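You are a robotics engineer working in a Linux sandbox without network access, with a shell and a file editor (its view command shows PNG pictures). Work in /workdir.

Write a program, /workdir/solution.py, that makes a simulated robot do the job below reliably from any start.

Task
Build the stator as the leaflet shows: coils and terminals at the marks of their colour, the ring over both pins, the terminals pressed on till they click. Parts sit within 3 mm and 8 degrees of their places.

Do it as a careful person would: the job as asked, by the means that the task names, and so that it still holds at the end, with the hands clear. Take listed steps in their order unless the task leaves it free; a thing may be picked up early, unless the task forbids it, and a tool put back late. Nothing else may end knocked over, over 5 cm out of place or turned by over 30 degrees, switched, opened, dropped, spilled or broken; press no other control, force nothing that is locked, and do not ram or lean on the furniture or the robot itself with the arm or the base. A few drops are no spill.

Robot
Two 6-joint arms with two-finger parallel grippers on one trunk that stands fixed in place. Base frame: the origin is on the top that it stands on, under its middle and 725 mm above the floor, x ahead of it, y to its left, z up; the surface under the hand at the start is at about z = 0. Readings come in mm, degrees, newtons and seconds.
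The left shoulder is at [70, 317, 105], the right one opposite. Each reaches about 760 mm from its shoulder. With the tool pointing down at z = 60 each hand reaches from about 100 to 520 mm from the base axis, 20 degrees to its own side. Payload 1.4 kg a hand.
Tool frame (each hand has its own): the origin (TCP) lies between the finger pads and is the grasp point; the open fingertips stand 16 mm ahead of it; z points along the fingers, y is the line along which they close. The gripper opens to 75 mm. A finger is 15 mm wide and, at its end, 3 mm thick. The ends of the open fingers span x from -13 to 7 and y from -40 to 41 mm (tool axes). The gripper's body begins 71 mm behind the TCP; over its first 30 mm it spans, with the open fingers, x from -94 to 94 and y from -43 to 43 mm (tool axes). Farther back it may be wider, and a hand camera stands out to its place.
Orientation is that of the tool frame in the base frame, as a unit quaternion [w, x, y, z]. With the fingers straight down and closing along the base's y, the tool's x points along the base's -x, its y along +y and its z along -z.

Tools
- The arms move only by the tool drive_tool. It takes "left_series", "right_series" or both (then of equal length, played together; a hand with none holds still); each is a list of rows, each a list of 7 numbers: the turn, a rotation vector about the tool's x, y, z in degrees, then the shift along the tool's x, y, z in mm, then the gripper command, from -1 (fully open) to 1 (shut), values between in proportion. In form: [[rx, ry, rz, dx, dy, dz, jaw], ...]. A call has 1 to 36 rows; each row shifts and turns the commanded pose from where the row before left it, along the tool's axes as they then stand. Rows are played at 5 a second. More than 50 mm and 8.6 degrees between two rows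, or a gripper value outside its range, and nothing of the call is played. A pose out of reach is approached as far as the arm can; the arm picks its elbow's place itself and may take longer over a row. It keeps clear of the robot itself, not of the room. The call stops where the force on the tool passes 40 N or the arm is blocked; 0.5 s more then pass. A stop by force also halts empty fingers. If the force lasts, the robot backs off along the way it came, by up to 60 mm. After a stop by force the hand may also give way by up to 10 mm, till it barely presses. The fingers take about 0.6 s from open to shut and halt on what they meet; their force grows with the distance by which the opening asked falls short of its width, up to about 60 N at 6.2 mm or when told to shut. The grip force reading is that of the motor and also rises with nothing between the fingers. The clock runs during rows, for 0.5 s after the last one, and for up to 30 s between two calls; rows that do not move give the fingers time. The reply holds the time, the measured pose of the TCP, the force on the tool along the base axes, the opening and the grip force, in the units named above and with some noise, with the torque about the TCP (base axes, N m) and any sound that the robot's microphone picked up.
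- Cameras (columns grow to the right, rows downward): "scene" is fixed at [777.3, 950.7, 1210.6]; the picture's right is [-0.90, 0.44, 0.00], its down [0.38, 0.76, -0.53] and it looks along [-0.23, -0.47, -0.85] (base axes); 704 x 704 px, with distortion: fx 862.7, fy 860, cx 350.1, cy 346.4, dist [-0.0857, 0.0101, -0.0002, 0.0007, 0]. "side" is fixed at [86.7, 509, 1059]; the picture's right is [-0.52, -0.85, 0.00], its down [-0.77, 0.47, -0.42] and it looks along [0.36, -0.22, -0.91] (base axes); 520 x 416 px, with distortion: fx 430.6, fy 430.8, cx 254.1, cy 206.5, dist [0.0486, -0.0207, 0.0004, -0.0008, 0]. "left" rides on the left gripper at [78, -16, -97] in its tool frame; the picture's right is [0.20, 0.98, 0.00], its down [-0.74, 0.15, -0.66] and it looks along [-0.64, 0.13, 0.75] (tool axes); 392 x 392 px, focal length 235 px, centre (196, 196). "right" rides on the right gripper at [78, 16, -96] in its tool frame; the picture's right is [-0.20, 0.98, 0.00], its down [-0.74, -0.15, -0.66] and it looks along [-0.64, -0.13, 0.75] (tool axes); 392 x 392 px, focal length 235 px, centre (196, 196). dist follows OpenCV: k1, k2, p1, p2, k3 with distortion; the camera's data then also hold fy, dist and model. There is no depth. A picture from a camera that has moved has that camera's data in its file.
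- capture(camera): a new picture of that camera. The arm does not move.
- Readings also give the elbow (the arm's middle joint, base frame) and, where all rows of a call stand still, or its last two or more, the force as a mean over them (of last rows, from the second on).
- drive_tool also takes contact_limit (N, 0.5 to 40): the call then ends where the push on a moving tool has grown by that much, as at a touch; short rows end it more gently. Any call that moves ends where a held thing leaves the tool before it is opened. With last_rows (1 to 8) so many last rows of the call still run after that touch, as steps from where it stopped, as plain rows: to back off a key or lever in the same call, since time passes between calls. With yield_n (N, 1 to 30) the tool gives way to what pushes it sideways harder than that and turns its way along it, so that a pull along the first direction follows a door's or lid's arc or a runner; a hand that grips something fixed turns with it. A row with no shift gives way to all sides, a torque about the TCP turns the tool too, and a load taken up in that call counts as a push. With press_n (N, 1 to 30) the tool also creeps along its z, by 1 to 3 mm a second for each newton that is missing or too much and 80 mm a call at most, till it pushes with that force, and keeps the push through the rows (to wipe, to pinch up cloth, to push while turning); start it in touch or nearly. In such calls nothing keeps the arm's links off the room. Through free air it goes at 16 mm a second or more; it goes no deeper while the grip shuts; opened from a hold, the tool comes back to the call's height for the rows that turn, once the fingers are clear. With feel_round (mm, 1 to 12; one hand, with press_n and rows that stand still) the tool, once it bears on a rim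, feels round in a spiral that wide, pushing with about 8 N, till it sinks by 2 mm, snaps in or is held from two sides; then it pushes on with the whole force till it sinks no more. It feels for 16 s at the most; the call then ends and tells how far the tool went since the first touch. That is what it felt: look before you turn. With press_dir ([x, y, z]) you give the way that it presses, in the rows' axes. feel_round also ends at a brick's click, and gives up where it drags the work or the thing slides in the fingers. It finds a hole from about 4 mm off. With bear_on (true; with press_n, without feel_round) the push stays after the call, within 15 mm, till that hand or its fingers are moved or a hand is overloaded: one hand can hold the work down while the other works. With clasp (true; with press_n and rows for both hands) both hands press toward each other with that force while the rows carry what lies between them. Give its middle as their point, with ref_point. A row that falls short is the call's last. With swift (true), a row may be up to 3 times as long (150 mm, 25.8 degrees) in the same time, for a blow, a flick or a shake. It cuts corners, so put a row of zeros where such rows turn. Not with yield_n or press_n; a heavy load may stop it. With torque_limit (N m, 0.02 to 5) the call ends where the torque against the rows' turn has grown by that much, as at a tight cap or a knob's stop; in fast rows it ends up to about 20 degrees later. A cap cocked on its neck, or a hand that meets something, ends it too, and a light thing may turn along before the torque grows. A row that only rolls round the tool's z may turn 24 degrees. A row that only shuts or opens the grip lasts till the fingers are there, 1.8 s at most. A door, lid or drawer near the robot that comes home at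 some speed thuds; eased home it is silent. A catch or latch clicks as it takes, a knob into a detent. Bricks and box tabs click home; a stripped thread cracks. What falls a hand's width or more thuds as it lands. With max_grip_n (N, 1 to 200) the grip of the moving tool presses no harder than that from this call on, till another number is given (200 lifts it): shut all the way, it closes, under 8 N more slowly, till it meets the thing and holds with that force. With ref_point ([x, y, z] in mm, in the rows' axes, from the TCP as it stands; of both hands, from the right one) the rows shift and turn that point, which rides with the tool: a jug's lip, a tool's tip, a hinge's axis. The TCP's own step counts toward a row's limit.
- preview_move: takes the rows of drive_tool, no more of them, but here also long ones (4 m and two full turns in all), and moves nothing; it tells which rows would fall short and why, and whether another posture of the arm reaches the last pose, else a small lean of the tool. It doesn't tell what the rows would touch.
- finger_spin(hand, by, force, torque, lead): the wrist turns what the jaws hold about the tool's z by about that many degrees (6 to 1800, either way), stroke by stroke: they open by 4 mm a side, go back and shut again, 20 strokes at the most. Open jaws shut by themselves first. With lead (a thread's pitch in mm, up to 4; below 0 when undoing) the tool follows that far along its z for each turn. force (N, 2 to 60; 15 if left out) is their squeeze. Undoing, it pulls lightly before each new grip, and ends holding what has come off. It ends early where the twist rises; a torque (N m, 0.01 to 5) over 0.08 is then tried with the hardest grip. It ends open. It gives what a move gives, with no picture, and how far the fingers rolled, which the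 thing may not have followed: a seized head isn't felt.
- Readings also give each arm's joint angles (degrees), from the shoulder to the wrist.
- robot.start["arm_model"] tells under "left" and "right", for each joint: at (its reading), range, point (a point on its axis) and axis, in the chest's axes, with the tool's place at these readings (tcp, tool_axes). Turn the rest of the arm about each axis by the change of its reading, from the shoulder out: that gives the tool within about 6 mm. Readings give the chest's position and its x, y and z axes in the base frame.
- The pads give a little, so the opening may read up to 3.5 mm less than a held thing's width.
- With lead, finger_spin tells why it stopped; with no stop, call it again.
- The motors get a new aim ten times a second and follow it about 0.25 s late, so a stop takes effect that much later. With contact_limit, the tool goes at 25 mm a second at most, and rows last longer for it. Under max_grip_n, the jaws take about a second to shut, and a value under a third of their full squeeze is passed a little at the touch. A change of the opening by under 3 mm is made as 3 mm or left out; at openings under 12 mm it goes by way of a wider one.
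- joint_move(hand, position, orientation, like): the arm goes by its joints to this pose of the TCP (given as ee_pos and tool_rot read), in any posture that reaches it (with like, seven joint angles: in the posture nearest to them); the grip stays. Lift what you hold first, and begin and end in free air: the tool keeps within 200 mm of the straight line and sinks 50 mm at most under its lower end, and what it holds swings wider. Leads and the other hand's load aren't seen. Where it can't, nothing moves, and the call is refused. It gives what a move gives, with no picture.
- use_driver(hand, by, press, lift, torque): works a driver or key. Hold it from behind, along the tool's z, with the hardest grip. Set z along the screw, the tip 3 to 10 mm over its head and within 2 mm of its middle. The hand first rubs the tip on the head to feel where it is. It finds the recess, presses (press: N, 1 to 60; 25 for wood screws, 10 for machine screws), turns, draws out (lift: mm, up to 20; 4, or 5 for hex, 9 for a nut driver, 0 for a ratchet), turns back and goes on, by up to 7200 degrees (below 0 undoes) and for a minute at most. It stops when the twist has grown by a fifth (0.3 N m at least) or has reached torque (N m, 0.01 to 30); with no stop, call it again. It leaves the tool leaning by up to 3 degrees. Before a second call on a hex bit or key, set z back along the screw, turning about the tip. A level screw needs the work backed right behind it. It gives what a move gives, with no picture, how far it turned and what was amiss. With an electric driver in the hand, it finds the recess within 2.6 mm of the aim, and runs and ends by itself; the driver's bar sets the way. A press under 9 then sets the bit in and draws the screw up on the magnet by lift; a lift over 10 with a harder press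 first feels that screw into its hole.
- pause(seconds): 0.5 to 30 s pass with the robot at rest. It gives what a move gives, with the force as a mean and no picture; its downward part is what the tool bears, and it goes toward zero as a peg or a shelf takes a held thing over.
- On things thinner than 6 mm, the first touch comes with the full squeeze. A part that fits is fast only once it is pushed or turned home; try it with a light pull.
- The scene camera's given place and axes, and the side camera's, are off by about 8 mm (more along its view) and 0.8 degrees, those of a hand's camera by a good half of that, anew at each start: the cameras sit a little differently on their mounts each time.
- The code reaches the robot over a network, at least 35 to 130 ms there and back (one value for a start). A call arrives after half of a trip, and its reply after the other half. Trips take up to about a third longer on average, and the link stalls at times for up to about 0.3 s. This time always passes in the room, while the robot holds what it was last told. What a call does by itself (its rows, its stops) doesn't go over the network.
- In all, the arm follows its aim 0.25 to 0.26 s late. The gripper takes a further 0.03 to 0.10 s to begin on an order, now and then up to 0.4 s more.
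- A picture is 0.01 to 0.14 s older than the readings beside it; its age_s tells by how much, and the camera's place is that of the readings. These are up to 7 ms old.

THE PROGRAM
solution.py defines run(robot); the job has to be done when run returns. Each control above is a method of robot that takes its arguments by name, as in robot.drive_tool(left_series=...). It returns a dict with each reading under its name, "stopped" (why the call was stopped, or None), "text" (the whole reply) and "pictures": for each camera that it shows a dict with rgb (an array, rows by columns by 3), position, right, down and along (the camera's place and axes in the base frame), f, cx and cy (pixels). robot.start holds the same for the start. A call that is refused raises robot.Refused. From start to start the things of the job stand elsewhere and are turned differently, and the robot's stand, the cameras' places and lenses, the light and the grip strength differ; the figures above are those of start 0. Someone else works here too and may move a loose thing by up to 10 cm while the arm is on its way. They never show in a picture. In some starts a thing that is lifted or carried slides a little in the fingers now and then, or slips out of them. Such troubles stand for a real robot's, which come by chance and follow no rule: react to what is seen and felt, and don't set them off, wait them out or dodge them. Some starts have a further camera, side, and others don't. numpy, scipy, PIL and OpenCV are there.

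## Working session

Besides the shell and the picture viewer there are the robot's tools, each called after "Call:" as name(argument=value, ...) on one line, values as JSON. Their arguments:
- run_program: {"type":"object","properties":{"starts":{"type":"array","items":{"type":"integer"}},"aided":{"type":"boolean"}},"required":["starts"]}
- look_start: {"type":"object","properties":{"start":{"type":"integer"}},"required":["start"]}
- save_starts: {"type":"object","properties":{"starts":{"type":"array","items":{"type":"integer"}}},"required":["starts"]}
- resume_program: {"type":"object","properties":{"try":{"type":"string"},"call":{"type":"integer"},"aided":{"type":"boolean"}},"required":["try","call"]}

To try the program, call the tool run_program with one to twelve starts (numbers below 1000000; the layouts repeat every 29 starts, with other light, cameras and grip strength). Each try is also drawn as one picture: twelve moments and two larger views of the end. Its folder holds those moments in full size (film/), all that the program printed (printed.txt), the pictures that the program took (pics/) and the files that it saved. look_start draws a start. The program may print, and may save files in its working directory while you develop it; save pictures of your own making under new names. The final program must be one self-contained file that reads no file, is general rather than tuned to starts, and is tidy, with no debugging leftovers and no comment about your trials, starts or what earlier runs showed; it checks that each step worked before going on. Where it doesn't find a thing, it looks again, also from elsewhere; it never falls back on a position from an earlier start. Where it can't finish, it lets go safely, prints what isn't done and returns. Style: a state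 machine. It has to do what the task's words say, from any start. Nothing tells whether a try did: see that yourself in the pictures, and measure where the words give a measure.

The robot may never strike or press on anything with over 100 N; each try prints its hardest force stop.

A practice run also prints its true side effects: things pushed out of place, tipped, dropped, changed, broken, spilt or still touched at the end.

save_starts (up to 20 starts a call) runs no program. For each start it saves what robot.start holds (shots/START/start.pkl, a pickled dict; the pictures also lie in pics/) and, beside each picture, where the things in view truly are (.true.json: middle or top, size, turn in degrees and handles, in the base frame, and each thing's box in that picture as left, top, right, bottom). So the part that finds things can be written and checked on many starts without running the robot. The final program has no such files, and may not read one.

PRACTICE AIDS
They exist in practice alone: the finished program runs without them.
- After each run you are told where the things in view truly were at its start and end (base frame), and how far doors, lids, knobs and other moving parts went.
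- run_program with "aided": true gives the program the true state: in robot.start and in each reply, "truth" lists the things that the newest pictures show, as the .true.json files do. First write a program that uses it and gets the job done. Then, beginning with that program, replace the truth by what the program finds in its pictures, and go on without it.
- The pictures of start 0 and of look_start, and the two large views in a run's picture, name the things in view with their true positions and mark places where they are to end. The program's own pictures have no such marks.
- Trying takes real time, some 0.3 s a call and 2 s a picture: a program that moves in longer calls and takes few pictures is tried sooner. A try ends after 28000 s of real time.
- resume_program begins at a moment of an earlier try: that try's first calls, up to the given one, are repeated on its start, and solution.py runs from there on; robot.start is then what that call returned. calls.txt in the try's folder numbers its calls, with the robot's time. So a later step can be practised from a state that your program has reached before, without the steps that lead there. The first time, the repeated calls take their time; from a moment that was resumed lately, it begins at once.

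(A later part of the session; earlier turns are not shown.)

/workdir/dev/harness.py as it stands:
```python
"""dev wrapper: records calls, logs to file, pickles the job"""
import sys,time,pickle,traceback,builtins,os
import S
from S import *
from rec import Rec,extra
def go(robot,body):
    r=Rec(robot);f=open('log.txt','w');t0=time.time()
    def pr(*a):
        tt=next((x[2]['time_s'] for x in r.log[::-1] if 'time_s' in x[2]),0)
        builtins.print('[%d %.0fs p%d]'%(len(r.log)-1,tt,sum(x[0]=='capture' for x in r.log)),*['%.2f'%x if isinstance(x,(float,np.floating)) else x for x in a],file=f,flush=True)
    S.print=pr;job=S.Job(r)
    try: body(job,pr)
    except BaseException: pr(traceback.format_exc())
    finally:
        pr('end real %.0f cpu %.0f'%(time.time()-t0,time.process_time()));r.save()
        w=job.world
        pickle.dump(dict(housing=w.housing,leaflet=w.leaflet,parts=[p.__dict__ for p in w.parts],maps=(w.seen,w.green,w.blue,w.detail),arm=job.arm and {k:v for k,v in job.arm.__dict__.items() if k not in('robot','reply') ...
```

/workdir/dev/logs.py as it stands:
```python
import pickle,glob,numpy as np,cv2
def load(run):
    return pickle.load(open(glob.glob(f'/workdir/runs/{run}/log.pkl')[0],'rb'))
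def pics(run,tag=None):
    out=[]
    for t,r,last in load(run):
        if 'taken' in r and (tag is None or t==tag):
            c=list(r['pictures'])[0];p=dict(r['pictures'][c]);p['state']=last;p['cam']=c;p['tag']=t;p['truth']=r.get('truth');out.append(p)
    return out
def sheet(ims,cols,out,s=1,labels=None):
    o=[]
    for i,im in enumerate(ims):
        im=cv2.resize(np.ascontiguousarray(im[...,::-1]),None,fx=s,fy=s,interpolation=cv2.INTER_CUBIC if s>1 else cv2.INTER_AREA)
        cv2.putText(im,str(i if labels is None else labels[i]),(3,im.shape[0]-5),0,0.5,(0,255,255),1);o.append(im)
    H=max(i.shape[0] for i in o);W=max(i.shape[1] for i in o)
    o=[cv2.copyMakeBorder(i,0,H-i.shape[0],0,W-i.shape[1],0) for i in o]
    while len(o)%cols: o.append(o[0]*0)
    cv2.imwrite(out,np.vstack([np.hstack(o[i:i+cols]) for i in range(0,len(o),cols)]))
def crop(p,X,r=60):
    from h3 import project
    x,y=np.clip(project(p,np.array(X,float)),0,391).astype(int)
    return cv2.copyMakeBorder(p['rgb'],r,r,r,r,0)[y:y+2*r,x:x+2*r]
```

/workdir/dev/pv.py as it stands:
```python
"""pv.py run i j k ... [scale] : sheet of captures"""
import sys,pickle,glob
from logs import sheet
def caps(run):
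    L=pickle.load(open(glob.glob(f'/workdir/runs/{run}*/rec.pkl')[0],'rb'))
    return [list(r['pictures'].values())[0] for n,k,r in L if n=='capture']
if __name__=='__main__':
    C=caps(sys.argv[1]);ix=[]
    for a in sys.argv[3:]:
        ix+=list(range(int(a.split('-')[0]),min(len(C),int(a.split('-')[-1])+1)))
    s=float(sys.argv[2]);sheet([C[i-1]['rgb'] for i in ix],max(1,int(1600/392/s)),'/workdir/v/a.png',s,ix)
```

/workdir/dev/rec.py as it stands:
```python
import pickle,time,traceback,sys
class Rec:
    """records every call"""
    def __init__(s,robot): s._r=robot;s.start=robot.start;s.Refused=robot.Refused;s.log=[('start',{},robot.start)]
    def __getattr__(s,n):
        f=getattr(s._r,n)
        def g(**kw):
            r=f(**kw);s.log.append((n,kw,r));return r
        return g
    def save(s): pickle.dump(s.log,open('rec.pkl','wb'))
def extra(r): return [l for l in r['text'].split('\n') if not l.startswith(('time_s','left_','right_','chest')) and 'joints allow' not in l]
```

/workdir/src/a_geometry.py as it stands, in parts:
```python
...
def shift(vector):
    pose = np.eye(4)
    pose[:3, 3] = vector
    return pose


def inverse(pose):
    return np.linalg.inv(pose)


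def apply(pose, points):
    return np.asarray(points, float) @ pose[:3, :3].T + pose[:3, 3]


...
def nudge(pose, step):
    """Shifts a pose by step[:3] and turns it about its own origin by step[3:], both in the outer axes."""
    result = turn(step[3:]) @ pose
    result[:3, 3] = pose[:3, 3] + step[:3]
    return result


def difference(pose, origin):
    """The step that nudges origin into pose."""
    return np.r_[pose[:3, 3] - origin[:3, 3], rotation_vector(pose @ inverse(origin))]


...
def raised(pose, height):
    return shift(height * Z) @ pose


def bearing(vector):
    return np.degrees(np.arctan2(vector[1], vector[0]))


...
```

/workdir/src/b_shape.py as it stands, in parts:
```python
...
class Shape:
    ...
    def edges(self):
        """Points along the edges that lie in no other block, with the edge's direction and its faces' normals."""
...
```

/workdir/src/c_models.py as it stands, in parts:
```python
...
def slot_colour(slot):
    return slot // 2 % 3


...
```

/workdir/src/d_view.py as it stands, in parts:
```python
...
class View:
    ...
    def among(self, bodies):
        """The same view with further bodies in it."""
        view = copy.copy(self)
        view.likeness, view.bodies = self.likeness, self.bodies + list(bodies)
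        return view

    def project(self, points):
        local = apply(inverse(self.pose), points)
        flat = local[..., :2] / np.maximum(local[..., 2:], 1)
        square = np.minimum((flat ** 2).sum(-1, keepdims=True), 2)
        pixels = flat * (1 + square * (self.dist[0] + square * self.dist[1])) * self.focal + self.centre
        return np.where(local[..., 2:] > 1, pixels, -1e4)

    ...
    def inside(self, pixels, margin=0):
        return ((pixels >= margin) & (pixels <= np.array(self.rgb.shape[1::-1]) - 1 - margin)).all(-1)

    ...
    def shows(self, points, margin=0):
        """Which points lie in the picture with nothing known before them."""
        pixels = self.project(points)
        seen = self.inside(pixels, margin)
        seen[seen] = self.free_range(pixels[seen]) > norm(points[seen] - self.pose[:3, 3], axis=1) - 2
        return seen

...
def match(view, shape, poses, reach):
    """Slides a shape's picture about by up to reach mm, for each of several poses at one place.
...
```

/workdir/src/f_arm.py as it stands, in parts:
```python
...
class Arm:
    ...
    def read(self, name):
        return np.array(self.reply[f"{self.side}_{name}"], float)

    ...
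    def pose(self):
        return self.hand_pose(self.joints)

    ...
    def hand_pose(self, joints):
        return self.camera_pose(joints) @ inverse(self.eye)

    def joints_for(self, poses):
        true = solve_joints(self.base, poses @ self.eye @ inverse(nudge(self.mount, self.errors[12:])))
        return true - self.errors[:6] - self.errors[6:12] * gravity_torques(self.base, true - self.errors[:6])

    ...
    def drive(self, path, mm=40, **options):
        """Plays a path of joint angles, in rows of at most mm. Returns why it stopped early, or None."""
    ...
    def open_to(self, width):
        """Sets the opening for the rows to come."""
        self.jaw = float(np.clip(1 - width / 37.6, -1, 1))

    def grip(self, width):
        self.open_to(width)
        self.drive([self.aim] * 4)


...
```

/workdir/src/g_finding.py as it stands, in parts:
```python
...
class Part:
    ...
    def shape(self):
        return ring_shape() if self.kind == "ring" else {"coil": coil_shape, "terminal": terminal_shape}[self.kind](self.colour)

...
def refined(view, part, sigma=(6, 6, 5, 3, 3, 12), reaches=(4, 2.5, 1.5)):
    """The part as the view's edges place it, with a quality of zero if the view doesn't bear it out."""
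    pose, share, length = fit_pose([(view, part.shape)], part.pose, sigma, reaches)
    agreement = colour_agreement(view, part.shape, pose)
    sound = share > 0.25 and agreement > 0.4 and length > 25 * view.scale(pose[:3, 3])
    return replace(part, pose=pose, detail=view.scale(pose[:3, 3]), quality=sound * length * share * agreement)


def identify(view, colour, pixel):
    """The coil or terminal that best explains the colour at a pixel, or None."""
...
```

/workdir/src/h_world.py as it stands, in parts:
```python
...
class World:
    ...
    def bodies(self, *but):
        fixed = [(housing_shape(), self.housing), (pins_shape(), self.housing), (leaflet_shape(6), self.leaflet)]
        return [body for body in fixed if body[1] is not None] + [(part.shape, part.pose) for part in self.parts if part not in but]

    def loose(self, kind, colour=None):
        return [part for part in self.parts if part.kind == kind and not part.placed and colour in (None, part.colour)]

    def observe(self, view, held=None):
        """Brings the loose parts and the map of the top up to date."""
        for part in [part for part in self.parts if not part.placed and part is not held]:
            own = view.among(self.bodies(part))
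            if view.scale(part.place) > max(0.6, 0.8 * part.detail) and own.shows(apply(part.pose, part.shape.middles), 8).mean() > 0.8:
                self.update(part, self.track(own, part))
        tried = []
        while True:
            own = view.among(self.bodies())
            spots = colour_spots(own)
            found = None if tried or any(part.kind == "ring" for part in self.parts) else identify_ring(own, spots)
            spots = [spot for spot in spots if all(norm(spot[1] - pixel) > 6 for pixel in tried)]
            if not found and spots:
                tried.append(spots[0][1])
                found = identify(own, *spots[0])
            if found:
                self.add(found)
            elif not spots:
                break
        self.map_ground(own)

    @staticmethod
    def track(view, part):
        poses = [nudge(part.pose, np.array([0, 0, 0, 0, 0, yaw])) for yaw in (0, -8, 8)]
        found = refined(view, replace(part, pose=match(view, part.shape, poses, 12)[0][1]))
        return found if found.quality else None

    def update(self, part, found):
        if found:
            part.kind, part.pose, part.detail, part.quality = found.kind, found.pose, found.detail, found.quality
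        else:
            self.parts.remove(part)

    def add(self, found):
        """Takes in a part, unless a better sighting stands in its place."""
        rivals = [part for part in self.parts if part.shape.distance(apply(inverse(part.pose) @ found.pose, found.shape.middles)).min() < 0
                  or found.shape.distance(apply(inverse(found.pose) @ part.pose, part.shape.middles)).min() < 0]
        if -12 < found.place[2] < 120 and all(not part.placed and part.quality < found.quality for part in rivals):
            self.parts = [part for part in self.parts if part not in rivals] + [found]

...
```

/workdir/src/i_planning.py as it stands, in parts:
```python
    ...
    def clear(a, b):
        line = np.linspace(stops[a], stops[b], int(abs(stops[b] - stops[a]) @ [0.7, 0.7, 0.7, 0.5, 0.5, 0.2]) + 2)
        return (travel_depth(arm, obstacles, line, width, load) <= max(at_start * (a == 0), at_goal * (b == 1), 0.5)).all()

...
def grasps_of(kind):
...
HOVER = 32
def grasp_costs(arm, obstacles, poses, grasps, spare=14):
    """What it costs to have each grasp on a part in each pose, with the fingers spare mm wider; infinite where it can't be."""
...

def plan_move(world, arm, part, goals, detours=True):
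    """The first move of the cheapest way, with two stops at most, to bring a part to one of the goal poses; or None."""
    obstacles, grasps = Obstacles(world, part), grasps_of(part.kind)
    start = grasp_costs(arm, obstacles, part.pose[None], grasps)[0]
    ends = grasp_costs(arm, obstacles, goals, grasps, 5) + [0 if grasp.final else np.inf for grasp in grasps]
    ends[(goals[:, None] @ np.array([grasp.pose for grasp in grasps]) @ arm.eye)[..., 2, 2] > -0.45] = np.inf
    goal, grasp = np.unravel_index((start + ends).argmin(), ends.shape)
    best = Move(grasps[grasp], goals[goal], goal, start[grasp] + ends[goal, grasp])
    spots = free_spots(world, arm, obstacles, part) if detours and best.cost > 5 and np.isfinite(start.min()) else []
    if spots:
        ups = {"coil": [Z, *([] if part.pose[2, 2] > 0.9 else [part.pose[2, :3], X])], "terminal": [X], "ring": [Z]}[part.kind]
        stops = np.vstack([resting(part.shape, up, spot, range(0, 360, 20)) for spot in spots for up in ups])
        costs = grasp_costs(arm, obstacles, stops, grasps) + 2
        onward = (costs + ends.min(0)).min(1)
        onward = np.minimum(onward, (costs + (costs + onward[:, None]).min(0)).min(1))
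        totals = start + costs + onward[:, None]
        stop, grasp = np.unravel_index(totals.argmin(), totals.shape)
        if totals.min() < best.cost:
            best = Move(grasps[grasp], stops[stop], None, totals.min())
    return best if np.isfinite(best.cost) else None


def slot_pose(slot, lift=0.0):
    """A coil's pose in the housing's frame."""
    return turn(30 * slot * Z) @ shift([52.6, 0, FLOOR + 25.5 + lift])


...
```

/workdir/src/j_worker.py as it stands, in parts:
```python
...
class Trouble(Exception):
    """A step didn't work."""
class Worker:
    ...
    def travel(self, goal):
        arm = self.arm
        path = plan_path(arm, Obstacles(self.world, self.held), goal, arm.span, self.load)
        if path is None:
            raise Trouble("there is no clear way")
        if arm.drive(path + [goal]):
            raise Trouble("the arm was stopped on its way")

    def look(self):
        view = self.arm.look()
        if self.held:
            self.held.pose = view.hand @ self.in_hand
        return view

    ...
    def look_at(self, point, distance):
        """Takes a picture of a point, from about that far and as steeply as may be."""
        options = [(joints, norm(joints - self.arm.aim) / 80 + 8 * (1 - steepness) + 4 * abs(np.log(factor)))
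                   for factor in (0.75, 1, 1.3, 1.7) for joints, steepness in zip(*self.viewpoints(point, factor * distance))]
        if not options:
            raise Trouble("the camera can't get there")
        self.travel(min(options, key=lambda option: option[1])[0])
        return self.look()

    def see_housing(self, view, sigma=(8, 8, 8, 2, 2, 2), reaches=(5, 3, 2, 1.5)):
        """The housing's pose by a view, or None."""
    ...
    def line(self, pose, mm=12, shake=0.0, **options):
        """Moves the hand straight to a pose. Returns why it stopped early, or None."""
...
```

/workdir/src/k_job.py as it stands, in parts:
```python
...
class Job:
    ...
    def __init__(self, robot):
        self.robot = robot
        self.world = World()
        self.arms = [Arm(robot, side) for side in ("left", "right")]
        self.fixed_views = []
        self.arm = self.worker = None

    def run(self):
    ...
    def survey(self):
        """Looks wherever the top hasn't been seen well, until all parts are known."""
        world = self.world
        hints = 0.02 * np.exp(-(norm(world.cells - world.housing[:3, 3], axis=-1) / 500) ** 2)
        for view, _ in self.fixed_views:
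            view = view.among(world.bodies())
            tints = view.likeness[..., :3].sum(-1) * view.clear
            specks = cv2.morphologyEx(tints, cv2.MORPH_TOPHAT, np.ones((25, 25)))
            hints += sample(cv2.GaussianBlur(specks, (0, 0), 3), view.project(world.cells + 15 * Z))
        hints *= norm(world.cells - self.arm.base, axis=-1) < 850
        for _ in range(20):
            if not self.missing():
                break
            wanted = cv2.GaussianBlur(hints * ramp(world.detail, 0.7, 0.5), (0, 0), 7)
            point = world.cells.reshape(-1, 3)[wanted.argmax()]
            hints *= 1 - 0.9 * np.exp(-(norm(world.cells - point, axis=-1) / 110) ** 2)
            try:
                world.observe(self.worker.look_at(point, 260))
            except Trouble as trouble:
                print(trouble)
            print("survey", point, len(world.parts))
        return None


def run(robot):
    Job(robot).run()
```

```bash
cd /workdir; python3 - <<'E'
p='/workdir/src/h_world.py';s=open(p).read()
a=s.index('    def observe(');b=s.index('        tried = []')
s=s[:a]+'''    def observe(self, view, focus=None, held=None):
        """Brings the loose parts and the map of the top up to date. The part in focus is judged afresh in any case."""
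        for part in [part for part in self.parts if not part.placed and part is not held]:
            own, scale = view.among(self.bodies(part)), view.scale(part.place)
            shown = own.shows(apply(part.pose, part.shape.edges[::8, 0]), 4).mean()
            if part is focus or (scale > max(0.6, 0.8 * part.detail) and shown > 0.8):
                self.update(part, self.track(own, part, part is focus or scale > 1.2 * part.detail))
'''+s[b:]
a=s.index('    @staticmethod\n    def track');b=s.index('    def update(')
s=s[:a]+'''    @staticmethod
    def track(view, part, afresh):
        poses = [nudge(part.pose, np.array([0, 0, 0, 0, 0, yaw])) for yaw in (0, -8, 8)]
        found = [refined(view, replace(part, pose=match(view, part.shape, poses, 12)[0][1]))]
        if afresh and part.kind != "ring" and view.inside(view.project(part.place)):
            other = identify(view, part.colour, view.project(part.place))
            found += [other] if other and other.quality > 1.1 * found[0].quality else []
        return found[-1] if found[-1].quality else None

'''+s[b:]
open(p,'w').write(s)
p='/workdir/src/i_planning.py';s=open(p).read()
s=s.replace('def plan_move(world, arm, part, goals, detours=True):','def plan_move(world, arm, part, goals, detours=True, favourite=None):')
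s=s.replace('''    start = grasp_costs(arm, obstacles, part.pose[None], grasps)[0]
''','''    start = grasp_costs(arm, obstacles, part.pose[None], grasps)[0] - [1.5 * (grasp is favourite) for grasp in grasps]
''')
open(p,'w').write(s)
p='/workdir/src/j_worker.py';s=open(p).read()
s=s.replace('''        """Takes a picture of a point, from about that far and as steeply as may be."""
''','''        """Takes a picture of a point, from about that far and as steeply as may be."""
        if not self.held:
            self.arm.open_to(70)
''')
s+='''
    def inspect(self, view, part):
        self.world.observe(view, part)
        if part not in self.world.parts:
            raise Trouble(f"the {part} isn't where it was")

    def take(self, part, goals):
        """Picks a part up on its way to one of the goal poses. Returns the move that it has begun."""
        arm, move = self.arm, None
        if part.detail < 1.2:
            self.inspect(self.look_at(part.place, 110 + 1.5 * part.shape.radius), part)
        for attempt in range(6):
            move = plan_move(self.world, arm, part, goals, favourite=move and move.grasp)
            if move is None:
                raise Trouble(f"there is no way to take the {part}")
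            hand = part.pose @ move.grasp.pose
            gap = difference(raised(hand, HOVER), arm.hand_pose(arm.aim))
            print("take", part, part.place, part.pose[2, :3], bearing(part.pose[:3, 0]), part.quality, "grasp", grasps_of(part.kind).index(move.grasp), move.goal, move.cost, gap)
            if attempt and norm(gap[:3]) < 12 and norm(gap[3:]) < 12:
                break
            arm.open_to(move.grasp.opening + 16)
            self.travel(arm.joints_for(raised(hand, HOVER)))
            self.inspect(self.look(), part)
        else:
            raise Trouble(f"the {part} can't be made out")
        arm.open_to(move.grasp.opening)
        self.line(raised(hand, 20))
        stopped = self.line(hand, 6, 0.8)
        print("down", stopped, difference(arm.pose, hand), arm.read("ft_force"))
        arm.jaw = 1.0
        arm.drive([arm.aim] * 6, max_grip_n=30)
        print("shut", arm.width, arm.read("grasp_force"), arm.read("ft_force"))
        if not -4.5 < arm.width - move.grasp.width < 2:
            self.let_go(move.grasp.opening)
            raise Trouble(f"the {part} isn't gripped")
        self.held, self.in_hand = part, inverse(move.grasp.pose)
        self.line(raised(hand, HOVER + 10), 8)
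        self.check_hold(self.look(), (3, 1, 3, 2, 8, 2))
        print("in hand", difference(self.in_hand, inverse(move.grasp.pose)))
        return move

    def check_hold(self, view, sigma=(2, 0.7, 2, 1.5, 5, 1.5)):
        """Measures how the held part lies in the hand."""
        arm, part = self.arm, self.held
        own = view.among([])
        own.pose, own.bodies = arm.eye, [(shape, np.eye(4)) for shape, _ in view.bodies]
        found = refined(own, replace(part, pose=self.in_hand), sigma, (6, 4, 2.5, 1.5))
        print("hold", found.quality, difference(found.pose, self.in_hand), arm.width)
        if arm.width < 8:
            self.held = None
            self.world.parts.remove(part)
            raise Trouble(f"the {part} has slipped out")
        if found.quality:
            self.in_hand = found.pose
        part.pose = view.hand @ self.in_hand

    def carry(self, pose, **options):
        """Moves the held part straight to a pose."""
        return self.line(pose @ inverse(self.in_hand), **options)

    def let_go(self, width):
        """Opens the fingers and lifts them clear."""
        arm = self.arm
        if self.held:
            self.held.pose, self.held = arm.pose @ self.in_hand, None
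        arm.grip(width)
        self.line(raised(arm.hand_pose(arm.aim), HOVER), 8)
'''
open(p,'w').write(s)
p='/workdir/src/k_job.py';s=open(p).read()
s=s.replace('''            specks = cv2.morphologyEx(tints, cv2.MORPH_TOPHAT, np.ones((25, 25)))
''','''            specks = tints * (cv2.dilate(cv2.blur(tints, (41, 41)), np.ones((41, 41))) < 0.4)
''')
s=s.replace('''            print("survey", point, len(world.parts))
        return None
''','''            print("survey", point, len(world.parts))
        return self.choose

    def choose(self):
        world = self.world
        colour = next((colour for colour in COLOURS if world.loose("coil", colour)), None)
        if colour is None or len(self.filled) >= self.limit:
            return None
        slots = [slot for slot in range(12) if slot_colour(slot) == colour and slot not in self.filled]
        goals = np.array([world.housing @ slot_pose(slot, 4) for slot in slots])
        moves = [(plan_move(world, self.arm, part, goals, False), part) for part in world.loose("coil", colour)]
        part = min(moves, key=lambda item: item[0].cost if item[0] else np.inf)[1]
        try:
            move = self.worker.take(part, goals)
        except Trouble as trouble:
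            print(trouble)
            self.limit -= 1
            return self.survey
        if move.goal is None:
            self.set_down(move)
        else:
            self.insert_coil(slots[move.goal])
        return self.choose

    def set_down(self, move):
        worker, arm, part = self.worker, self.arm, self.worker.held
        worker.travel(arm.joints_for(raised(move.pose, HOVER) @ inverse(worker.in_hand)))
        worker.check_hold(worker.look())
        worker.carry(raised(move.pose, 8))
        stopped = worker.carry(raised(move.pose, -4), mm=2, contact_limit=6)
        print("set down", stopped, difference(arm.pose @ worker.in_hand, move.pose), arm.read("ft_force"))
        worker.let_go(move.grasp.opening)
        part.pose, part.detail = move.pose, 0.0

    def aim_at_housing(self):
        """Measures the held part and the housing in one picture. Returns the housing's pose as this posture has it."""
        worker = self.worker
        view = worker.look()
        worker.check_hold(view)
        housing = worker.see_housing(view, (4, 4, 4, 1, 1, 1))
        if housing is None:
            raise Trouble("the housing can't be made out")
        print("housing", difference(housing, self.world.housing))
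        return housing

    def insert_coil(self, slot):
        world, worker, arm, coil = self.world, self.worker, self.arm, self.worker.held
        worker.travel(arm.joints_for(world.housing @ slot_pose(slot, 72) @ inverse(worker.in_hand)))
        housing = self.aim_at_housing()

        def state():
            return difference(inverse(housing @ slot_pose(slot)) @ arm.pose @ worker.in_hand, np.eye(4)), arm.read("ft_force")
        outward = 4 * any((slot + side) % 12 in self.filled for side in (-1, 1))
        worker.carry(housing @ slot_pose(slot, 56) @ shift(outward * X), shake=1)
        print("above", slot, *state())
        stopped = worker.carry(housing @ slot_pose(slot, 41) @ shift(outward * X), mm=4, contact_limit=10)
        print("between", stopped, *state())
        worker.carry(housing @ slot_pose(slot, 35), mm=4, shake=1)
        housing = self.aim_at_housing()
        print("near", *state())
        worker.carry(housing @ slot_pose(slot, 33), shake=1)
        print("near", *state())
        stopped = worker.carry(housing @ slot_pose(slot, 4), mm=2, contact_limit=8)
        print("in", stopped, *state())
        if state()[0][2] > 20:
            down = (-arm.pose[2, :3]).tolist()
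            stopped = arm.drive([arm.aim] * 3, press_n=8, feel_round=4, press_dir=down)
            arm.aim = arm.joints
            print("felt", stopped, arm.reply["text"][:300], *state())
        worker.look()
        worker.let_go(25)
        coil.pose, coil.placed = world.housing @ slot_pose(slot), True
        self.filled.add(slot)
        worker.look()
''')
s=s.replace('''        self.fixed_views = []
''','''        self.fixed_views = []
        self.filled, self.limit = set(), 12
''')
s=s.replace('''            try:
                world.observe(self.worker.look_at(point, 260))''','''            try:
                world.observe(self.worker.look_at(point, 260))''')
open(p,'w').write(s)
E
cat > solution.py <<'E'
import sys;sys.path.insert(0,'/workdir/dev')
from harness import *
def body(job,pr):
    job.limit=6
    job.run()
def run(robot): go(robot,body)
E
```

```text
(no output)
```

Call:
run_program(starts=[0])

```text
start 0: the program ran to its end; ended at 380 s after 190 calls; force stops 0; side effects: none; picture: runs/013_start0/film.png
truly, at the start (base frame, mm): red coil middle [561.0, 357.0, 31.0], turned -138.0 degrees; red coil middle [329.0, 60.0, 26.0], turned 68.0 degrees; yellow coil middle [508.0, 310.0, 31.0], turned -138.0 degrees; yellow coil middle [236.0, 152.0, 26.0], turned -135.0 degrees; blue coil middle [527.0, 394.0, 31.0], turned -138.0 degrees; blue coil middle [235.0, -16.0, 26.0], turned -165.0 degrees; red coil middle [103.0, 109.0, 31.0], turned -136.0 degrees; red coil middle [356.0, 447.0, 26.0], turned 112.0 degrees; yellow coil middle [137.0, 73.0, 31.0], turned -136.0 degrees; yellow coil middle [594.0, 319.0, 31.0], turned -138.0 degrees; blue coil middle [188.0, 121.0, 31.0], turned -136.0 degrees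; blue coil middle [542.0, 273.0, 31.0], turned -138.0 degrees; connection ring middle [679.0, 470.0, 13.0], turned -90.0 degrees; red terminal middle [186.0, -57.0, 8.0], turned -178.0 degrees; yellow terminal middle [108.0, -88.0, 8.0], turned -98.0 degrees; blue terminal middle [341.0, -110.0, 8.0], turned -56.0 degrees
truly, at the end (base frame, mm): red coil middle [404.0, 236.0, 46.0], turned 44.0 degrees; red coil middle [381.0, 249.0, 46.0], turned 75.0 degrees; yellow coil middle [508.0, 310.0, 31.0], turned -138.0 degrees; yellow coil middle [330.0, 235.0, 46.0], turned 135.0 degrees; blue coil middle [527.0, 394.0, 31.0], turned -138.0 degrees; blue coil middle [235.0, -16.0, 26.0], turned -165.0 degrees; red coil middle [330.0, 162.0, 46.0], turned -132.0 degrees; red coil middle [354.0, 147.0, 46.0], turned -105.0 degrees; yellow coil middle [405.0, 161.0, 46.0], turned -45.0 degrees; yellow coil middle [594.0, 319.0, 31.0], turned -138.0 degrees; blue coil middle [188.0, 121.0, 31.0], turned -136.0 degrees; blue coil middle [542.0, 273.0, 31.0], turned -138.0 degrees; connection ring middle [679.0, 470.0, 13.0], turned -90.0 degrees; red terminal middle [186.0, -57.0, 8.0], turned -178.0 degrees; yellow terminal middle [108.0, -88.0, 8.0], turned -98.0 degrees; blue terminal middle [341.0, -110.0, 8.0], turned -56.0 degrees
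```

```bash
cd /workdir; cat runs/013_start0/log.txt | cut -c1-220
```

```text
[11 14s p5] leaflet 15.32 [541.34 107.99   0.  ] 118.00
[29 56s p14] calibrated 11 [4.8  0.47] 0.76 [-0.   -0.53  0.07  0.27  0.07 -1.58  0.    0.04  0.06  0.39  0.19 -0.    1.13 -1.   -3.36  0.31  0.17  0.07] [ 2.96 -1.42 -4.02  0.3  -0.09 -0.2 ] [365.77 199.27   0.  ]
[29 56s p14] the camera can't get there
[29 56s p14] survey [  84. -476.    0.] 11
[31 70s p15] survey [108.  76.   0.] 15
[33 74s p16] survey [132. -76.   0.] 16
[35 78s p17] take red coil [ 98.93 109.93  29.89] [ 0.03 -0.01  1.  ] -136.56 157.14 grasp 13 2 0.00 [ -9.11  27.95  26.18 -14.47  -3.35  16.89]
[37 81s p18] take red coil [ 99.99 108.68  30.97] [0.02 0.   1.  ] -136.07 131.07 grasp 13 2 -1.50 [ 0.48 -1.11  1.15 -0.23 -0.98  0.51]
[39 87s p18] down None [-0.52 -1.04  0.63 -0.16  0.14  0.06] [ 0.5 -1.2  1.2]
[40 89s p18] shut 18.00 26.3 [-0.3 -1.2 -0.2]
[42 91s p19] hold 162.90 [ 0.14  0.66  0.67 -1.47 -0.75 -0.59] 18.00
[42 91s p19] in hand [ 0.14  0.66  0.67 -1.47 -0.75 -0.59]
[44 94s p20] hold 189.94 [-0.01 -0.08 -0.31 -0.14  0.2   0.33] 18.00
[44 94s p20] housing [-2.08 -0.22 -0.13 -0.29  0.6  -0.  ]
[45 97s p20] above 6 [ 0.84  0.98 53.65 -0.28 -0.12  0.11] [ 0.  -0.5 -1.4]
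[46 98s p20] between None [ 0.79  0.81 39.96 -0.34 -0.27 -0.  ] [ 0.  -0.3 -1.5]
[48 101s p21] hold 171.35 [ 0.13 -0.02 -0.16  0.19  0.03 -0.12] 18.00
[48 101s p21] housing [-0.84 -0.4   0.05 -0.21  0.37  0.04]
[48 101s p21] near [ 1.9  -1.86 34.25 -0.38 -0.88  0.18] [-1.3  0.5 -2.4]
[49 105s p21] near [ 0.82 -1.06 31.7  -0.14 -0.28 -0.07] [-2.3  0.6 -2.7]
[50 108s p21] in None [ 0.07  0.41  5.41  0.21 -0.25  0.04] [-2.6  1.4 -2.2]
[56 115s p24] take red coil [325.89  61.17  23.38] [ 0.04 -0.    1.  ] 67.43 139.16 grasp 10 1 0.17 [ 16.21  18.31  29.24 -35.11 -12.3  120.81]
[58 121s p25] take red coil [327.58  60.49  25.56] [ 0.03 -0.03  1.  ] 67.79 180.97 grasp 10 1 -1.31 [ 1.21 -0.05  2.22 -1.21 -0.95  0.31]
[60 126s p25] down None [-2.99 -1.13  0.71  0.01  0.25 -0.  ] [ 0.1 -0.1 -0.8]
[61 129s p25] shut 18.00 29.2 [0.  0.9 0.8]
[63 130s p26] hold 154.49 [-2.22  0.56  1.32 -2.1   0.08  0.48] 18.00
[63 130s p26] in hand [-2.22  0.56  1.32 -2.1   0.08  0.48]
[65 133s p27] hold 170.78 [-0.07  0.03  0.03 -0.02 -0.13 -0.18] 18.00
[65 133s p27] housing [ 0.11 -0.56 -0.28 -0.11  0.13 -0.16]
[66 136s p27] above 1 [-2.44  3.41 54.52  0.74  0.16 -0.09] [ 2.6  1.  -0.7]
[67 138s p27] between None [-2.51  3.4  39.81  0.74  0.16 -0.09] [-0.5  0.5  0.8]
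[69 141s p28] hold 188.21 [-0.04  0.04 -0.01 -0.18 -0.32  0.02] 18.00
[69 141s p28] housing [ 0.59  0.17 -0.11 -0.09  0.09 -0.03]
[69 141s p28] near [-1.13  2.87 33.75  0.34 -0.   -0.07] [ 3.7 -0.5  0. ]
[70 144s p28] near [-1.27  2.39 31.53  0.43  0.13 -0.09] [-0.3 -0.3 -1.5]
[71 146s p28] in stopped in row 5 (left hand): the force on the tool changed by as much as was asked; the commanded pose now lies on the row's line, as far along as the tool got [-0.62  2.35 30.74  0.19  0.22  0.02] [-1.
[72 152s p28] felt stopped in row 3 (left hand): it sank and bears again, or is held from two sides; the commanded pose is now the measured one time_s: 152.3
left_ee_pos: [376.4, 245.3, 79.6]
left_tool_rot: [0.085, 0.114, 0.989, -0.036]
left_ft_force: [-1.0, -0.7, -0.3]
left_mean force: [0.32, -0.34, 5.43]
left_moment: [-0.02, 0.02, 0.0]
left_width: 18.0
left_grasp_force: 29.1
left_joint angles: [8.4, 11.7, 0.0, 101.1, 57.2, 86.2, -4.4]
lef [-0.47  0.47  1.47  0.08  0.2   0.03] [-1.  -0.7 -0.3]
[78 160s p31] take red coil [558.9  359.24  27.05] [-0. -0.  1.] -138.56 198.72 grasp 19 None 7.96 [  18.25   -5.6    24.3    41.14  -28.99 -149.42]
[80 168s p32] take red coil [559.08 355.93  27.82] [0.   0.01 1.  ] -138.34 192.23 grasp 19 None 6.49 [ 0.11 -2.98  0.69 -0.59 -0.15  0.23]
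[82 175s p32] down None [ 0.57  0.24  1.7  -0.06 -0.28 -0.02] [-0.1  0.8  0.3]
[83 177s p32] shut 18.00 28.1 [1.6 0.5 1.6]
[85 179s p33] hold 297.87 [ 0.58 -0.03 -0.   -0.09 -0.18  0.04] 18.00
[85 179s p33] in hand [ 0.58 -0.03 -0.   -0.09 -0.18  0.04]
[87 184s p34] hold 244.58 [-0.08  0.09  0.29 -0.26 -0.17 -0.32] 18.00
[89 187s p34] set down None [-1.19 -0.56 -0.53 -0.43  0.24  0.16] [0.2 0.4 2.9]
[93 192s p35] take red coil [330.43 378.56  22.82] [0.01 0.01 1.  ] 0.47 149.20 grasp 12 0 2.50 [  5.55 -14.01  19.04  -0.38  -0.52 149.08]
[95 200s p36] take red coil [330.56 376.53  23.14] [-0.  0.  1.] -0.04 161.68 grasp 12 0 1.00 [ 0.4  -1.88  0.37 -0.19  0.43 -0.51]
[97 205s p36] down None [ 0.44  1.31 -0.71  0.02 -0.05  0.3 ] [3.1 0.5 0.3]
[98 208s p36] shut 18.00 29.0 [ 0.2 -0.6  0.7]
[100 210s p37] hold 137.34 [ 0.09 -0.24 -1.88 -0.12 -0.29  0.5 ] 18.00
[100 210s p37] in hand [ 0.09 -0.24 -1.88 -0.12 -0.29  0.5 ]
[102 212s p38] hold 139.48 [ 0.12 -0.   -0.24  0.04 -0.59 -0.34] 18.00
[102 212s p38] housing [-1.07 -0.18 -0.17  0.02  0.28 -0.16]
[103 215s p38] above 0 [ 4.18 -0.75 52.41  0.09  0.26 -0.05] [-1.6  0.4 -2.1]
[104 216s p38] between None [ 4.03 -1.03 37.68  0.25  0.45 -0.05] [ 0.8 -0.2 -1. ]
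[106 220s p39] hold 83.29 [-0.24  0.18  0.12 -0.09 -0.23 -0.29] 18.00
[106 220s p39] housing [-0.95 -0.26 -0.21 -0.05  0.26 -0.16]
[106 220s p39] near [-0.02  0.62 31.14  0.03  0.16  0.39] [-0.7  0.1 -0.7]
[107 223s p39] near [-0.17  0.22 29.41  0.14  0.47  0.13] [ 0.3 -0.9 -1. ]
[108 226s p39] in None [ 0.37 -0.14  2.84  0.13  0.21 -0.02] [-0.3 -0.4 -2.2]
[112 230s p41] take red coil [354.72 448.16  22.6 ] [0.02 0.01 1.  ] 111.37 114.51 grasp 12 None 6.50 [-41.94 211.37 -22.65   1.43  -0.89  66.77]
[114 232s p42] take red coil [353.81 449.17  24.41] [ 0.01 -0.01  1.  ] 111.55 147.32 grasp 12 None 5.00 [-1.59  1.02  1.87  0.01 -1.28  0.16]
[116 238s p42] down None [ 0.38  0.75  0.85  0.16 -0.16  0.04] [0.7 0.  1. ]
[117 240s p42] shut 18.00 29.7 [0.8 0.4 0.9]
[119 242s p43] hold 131.58 [ 0.72 -0.36  0.73  0.37  0.03  0.33] 18.00
[119 242s p43] in hand [ 0.72 -0.36  0.73  0.37  0.03  0.33]
[121 246s p44] hold 131.08 [-0.06 -0.05  0.35 -0.17 -0.04  0.25] 18.00
[123 249s p44] set down stopped in row 6 (left hand): the force on the tool changed by as much as was asked; the commanded pose now lies on the row's line, as far along as the tool got [-1.69  0.14 -0.89 -0.29  0.2   0.3
[127 253s p45] take red coil [273.38 380.13  22.57] [-0.01  0.02  1.  ] 0.79 113.59 grasp 13 0 2.50 [-18.13  28.92  27.35  10.72 -30.4  172.46]
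[129 260s p46] take red coil [274.35 380.83  24.71] [-0.01  0.02  1.  ] 0.97 178.13 grasp 13 0 1.00 [ 0.78  0.53  2.11  0.28 -0.39  0.18]
[131 265s p46] down None [ 1.52  0.23 -0.85  0.2  -0.1  -0.39] [0.3 0.2 0.1]
[132 267s p46] shut 18.00 28.5 [ 0.5 -0.6 -0.2]
[134 269s p47] hold 166.05 [-0.1   0.7  -0.43 -1.89  0.2  -0.17] 18.00
[134 269s p47] in hand [-0.1   0.7  -0.43 -1.89  0.2  -0.17]
[136 272s p48] hold 132.34 [-0.23 -0.04  0.43 -0.07 -0.19  0.04] 18.00
[136 272s p48] housing [ 0.52 -0.8   0.06 -0.22  0.17  0.01]
[137 276s p48] above 7 [ 3.18  0.19 52.55 -0.08  0.47 -0.27] [-1.5  0.7 -2. ]
[138 277s p48] between None [ 3.97  0.81 39.04 -0.08  0.47 -0.27] [ 1.6 -1.8 -1.4]
[140 280s p49] hold 106.05 [ 0.   -0.08 -0.08  0.24  0.33 -0.19] 18.00
[140 280s p49] housing [-0.78 -0.28  0.04 -0.14  0.35  0.05]
[140 280s p49] near [-1.63  2.39 31.2  -0.47  0.28 -0.02] [-4.2  1.5 -3.3]
[141 283s p49] near [-0.89  0.15 28.88 -0.03  0.46 -0.13] [-0.4 -0.7 -1.6]
[142 287s p49] in None [-0.51  0.5   4.3   0.34  0.29 -0.24] [-0.3 -0.3 -1. ]
[148 292s p52] take yellow coil [132.34  73.08  30.59] [0.02 0.01 1.  ] -136.69 116.01 grasp 13 3 0.00 [-27.49  20.37  32.27  -6.91 -23.86   7.57]
[150 296s p53] take yellow coil [134.13  72.27  30.76] [0.01 0.01 1.  ] -136.02 116.89 grasp 13 3 -1.50 [ 1.81 -0.94  0.19  0.28  0.09  0.67]
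[152 302s p53] down None [ 0.5   2.92 -0.9   0.35 -0.14 -0.25] [-0.5  0.2 -0.2]
[153 304s p53] shut 18.00 27.7 [-0.2 -0.4 -0.4]
[155 306s p54] hold 134.42 [-1.55 -0.63 -2.17  1.33 -0.15  0.7 ] 18.00
[155 306s p54] in hand [-1.55 -0.63 -2.17  1.33 -0.15  0.7 ]
[157 309s p55] hold 84.55 [-0.34  0.06  0.55 -0.01 -0.04 -0.05] 18.00
[157 309s p55] housing [ 0.48  0.46  0.01 -0.15  0.07  0.17]
[158 313s p55] above 9 [-0.    2.71 54.64  0.57  0.52 -0.15] [ 0.  -0.6 -0.7]
[159 314s p55] between None [ 0.54  2.34 39.    0.4   0.71 -0.26] [ 1.9 -0.7 -1.2]
[161 317s p56] hold 71.29 [-0.05 -0.01  0.21  0.22  0.8  -0.2 ] 18.00
[161 317s p56] housing [ 0.87  0.01 -0.06 -0.26  0.04  0.  ]
[161 317s p56] near [-0.51  3.89 32.91 -0.28  0.43  0.13] [ 3.3 -0.1  0.9]
[162 320s p56] near [-0.74  3.37 31.14  0.44  0.4   0.01] [-2.5  0.5 -1.8]
[163 322s p56] in stopped in row 7 (left hand): the force on the tool changed by as much as was asked; the commanded pose now lies on the row's line, as far along as the tool got [-0.83  2.98 29.67  0.53 -0.01  0.  ] [ 0
[164 337s p56] felt stopped in row 3 (left hand): it sank and bears again, or is held from two sides; the commanded pose is now the measured one time_s: 336.6
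left_ee_pos: [400.4, 160.6, 76.4]
left_tool_rot: [0.012, -0.399, 0.917, 0.018]
left_ft_force: [-1.4, -0.3, 0.0]
left_mean force: [-0.58, 1.38, 7.47]
left_moment: [0.01, 0.04, -0.01]
left_width: 18.0
left_grasp_force: 27.4
left_joint angles: [17.2, 26.0, 0.0, 83.2, 71.1, 92.5, 64.2]
lef [-0.27 -0.92  0.18  1.21  0.47 -0.16] [-1.4 -0.3  0. ]
[170 342s p59] take yellow coil [232.4  153.37  24.05] [-0.05 -0.    1.  ] -135.22 219.22 grasp 11 1 0.17 [-20.36   4.51  25.66  -7.87   2.33 -48.45]
[172 345s p60] take yellow coil [232.4  153.    24.16] [-0.05 -0.01  1.  ] -135.21 96.87 grasp 11 1 -1.32 [ 0.1  -0.61  0.09  0.4   0.14  0.03]
[174 351s p60] down None [-0.56 -0.72  1.18 -0.1   0.26 -0.11] [-0.6  0.4  0.7]
[175 353s p60] shut 18.00 28.3 [-0.7  0.7  0.4]
[177 355s p61] hold 93.58 [-0.2   0.57  0.9  -1.44 -0.1  -0.49] 18.00
[177 355s p61] in hand [-0.2   0.57  0.9  -1.44 -0.1  -0.49]
[179 358s p62] hold 59.69 [-0.05 -0.04 -0.12 -0.04 -0.17  0.12] 18.00
[179 358s p62] housing [ 0.41  1.35  0.63 -0.07  0.01  0.19]
[180 362s p62] above 3 [ 0.92  1.95 52.36  0.78 -0.64 -0.09] [-0.3  0.3 -1.3]
[181 363s p62] between None [ 0.51  2.48 41.14  0.75 -0.4  -0.21] [ 0.3 -0.6 -1.4]
[183 366s p63] hold 42.39 [ 0.15 -0.04 -0.19  0.07  0.35 -0.14] 18.00
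[183 366s p63] housing [-0.09  0.16  0.23 -0.02  0.03 -0.01]
[183 366s p63] near [ 1.88  1.08 32.21  0.46 -0.27  0.27] [ 1.3  0.1 -1.7]
[184 369s p63] near [ 0.09  2.72 30.91  0.94 -0.38 -0.23] [-0.5  0.8 -2.4]
[185 371s p63] in stopped in row 5 (left hand): the force on the tool changed by as much as was asked; the commanded pose now lies on the row's line, as far along as the tool got [-1.49  2.78 29.78  0.81 -0.09 -0.25] [ 0
[186 377s p63] felt stopped in row 3 (left hand): it sank and bears again, or is held from two sides; the commanded pose is now the measured one time_s: 377.0
left_ee_pos: [334.1, 230.8, 81.2]
left_tool_rot: [-0.042, 0.916, 0.393, 0.072]
left_ft_force: [-0.4, -0.3, -0.8]
left_mean force: [-0.58, -1.72, 5.53]
left_moment: [0.09, -0.13, 0.0]
left_width: 18.0
left_grasp_force: 28.6
left_joint angles: [28.4, -2.0, 0.0, 118.8, 61.8, 99.5, -105.2] [-0.8  -0.1   3.26  0.21 -0.31  0.12] [-0.4 -0.3 -0.8]
[190 380s p65] end real 255 cpu 51
```

```bash
cd /workdir/dev; rm ../v/a.png; python3 pv.py 013 1 18-23 60-65
```

```text
(no output)
```

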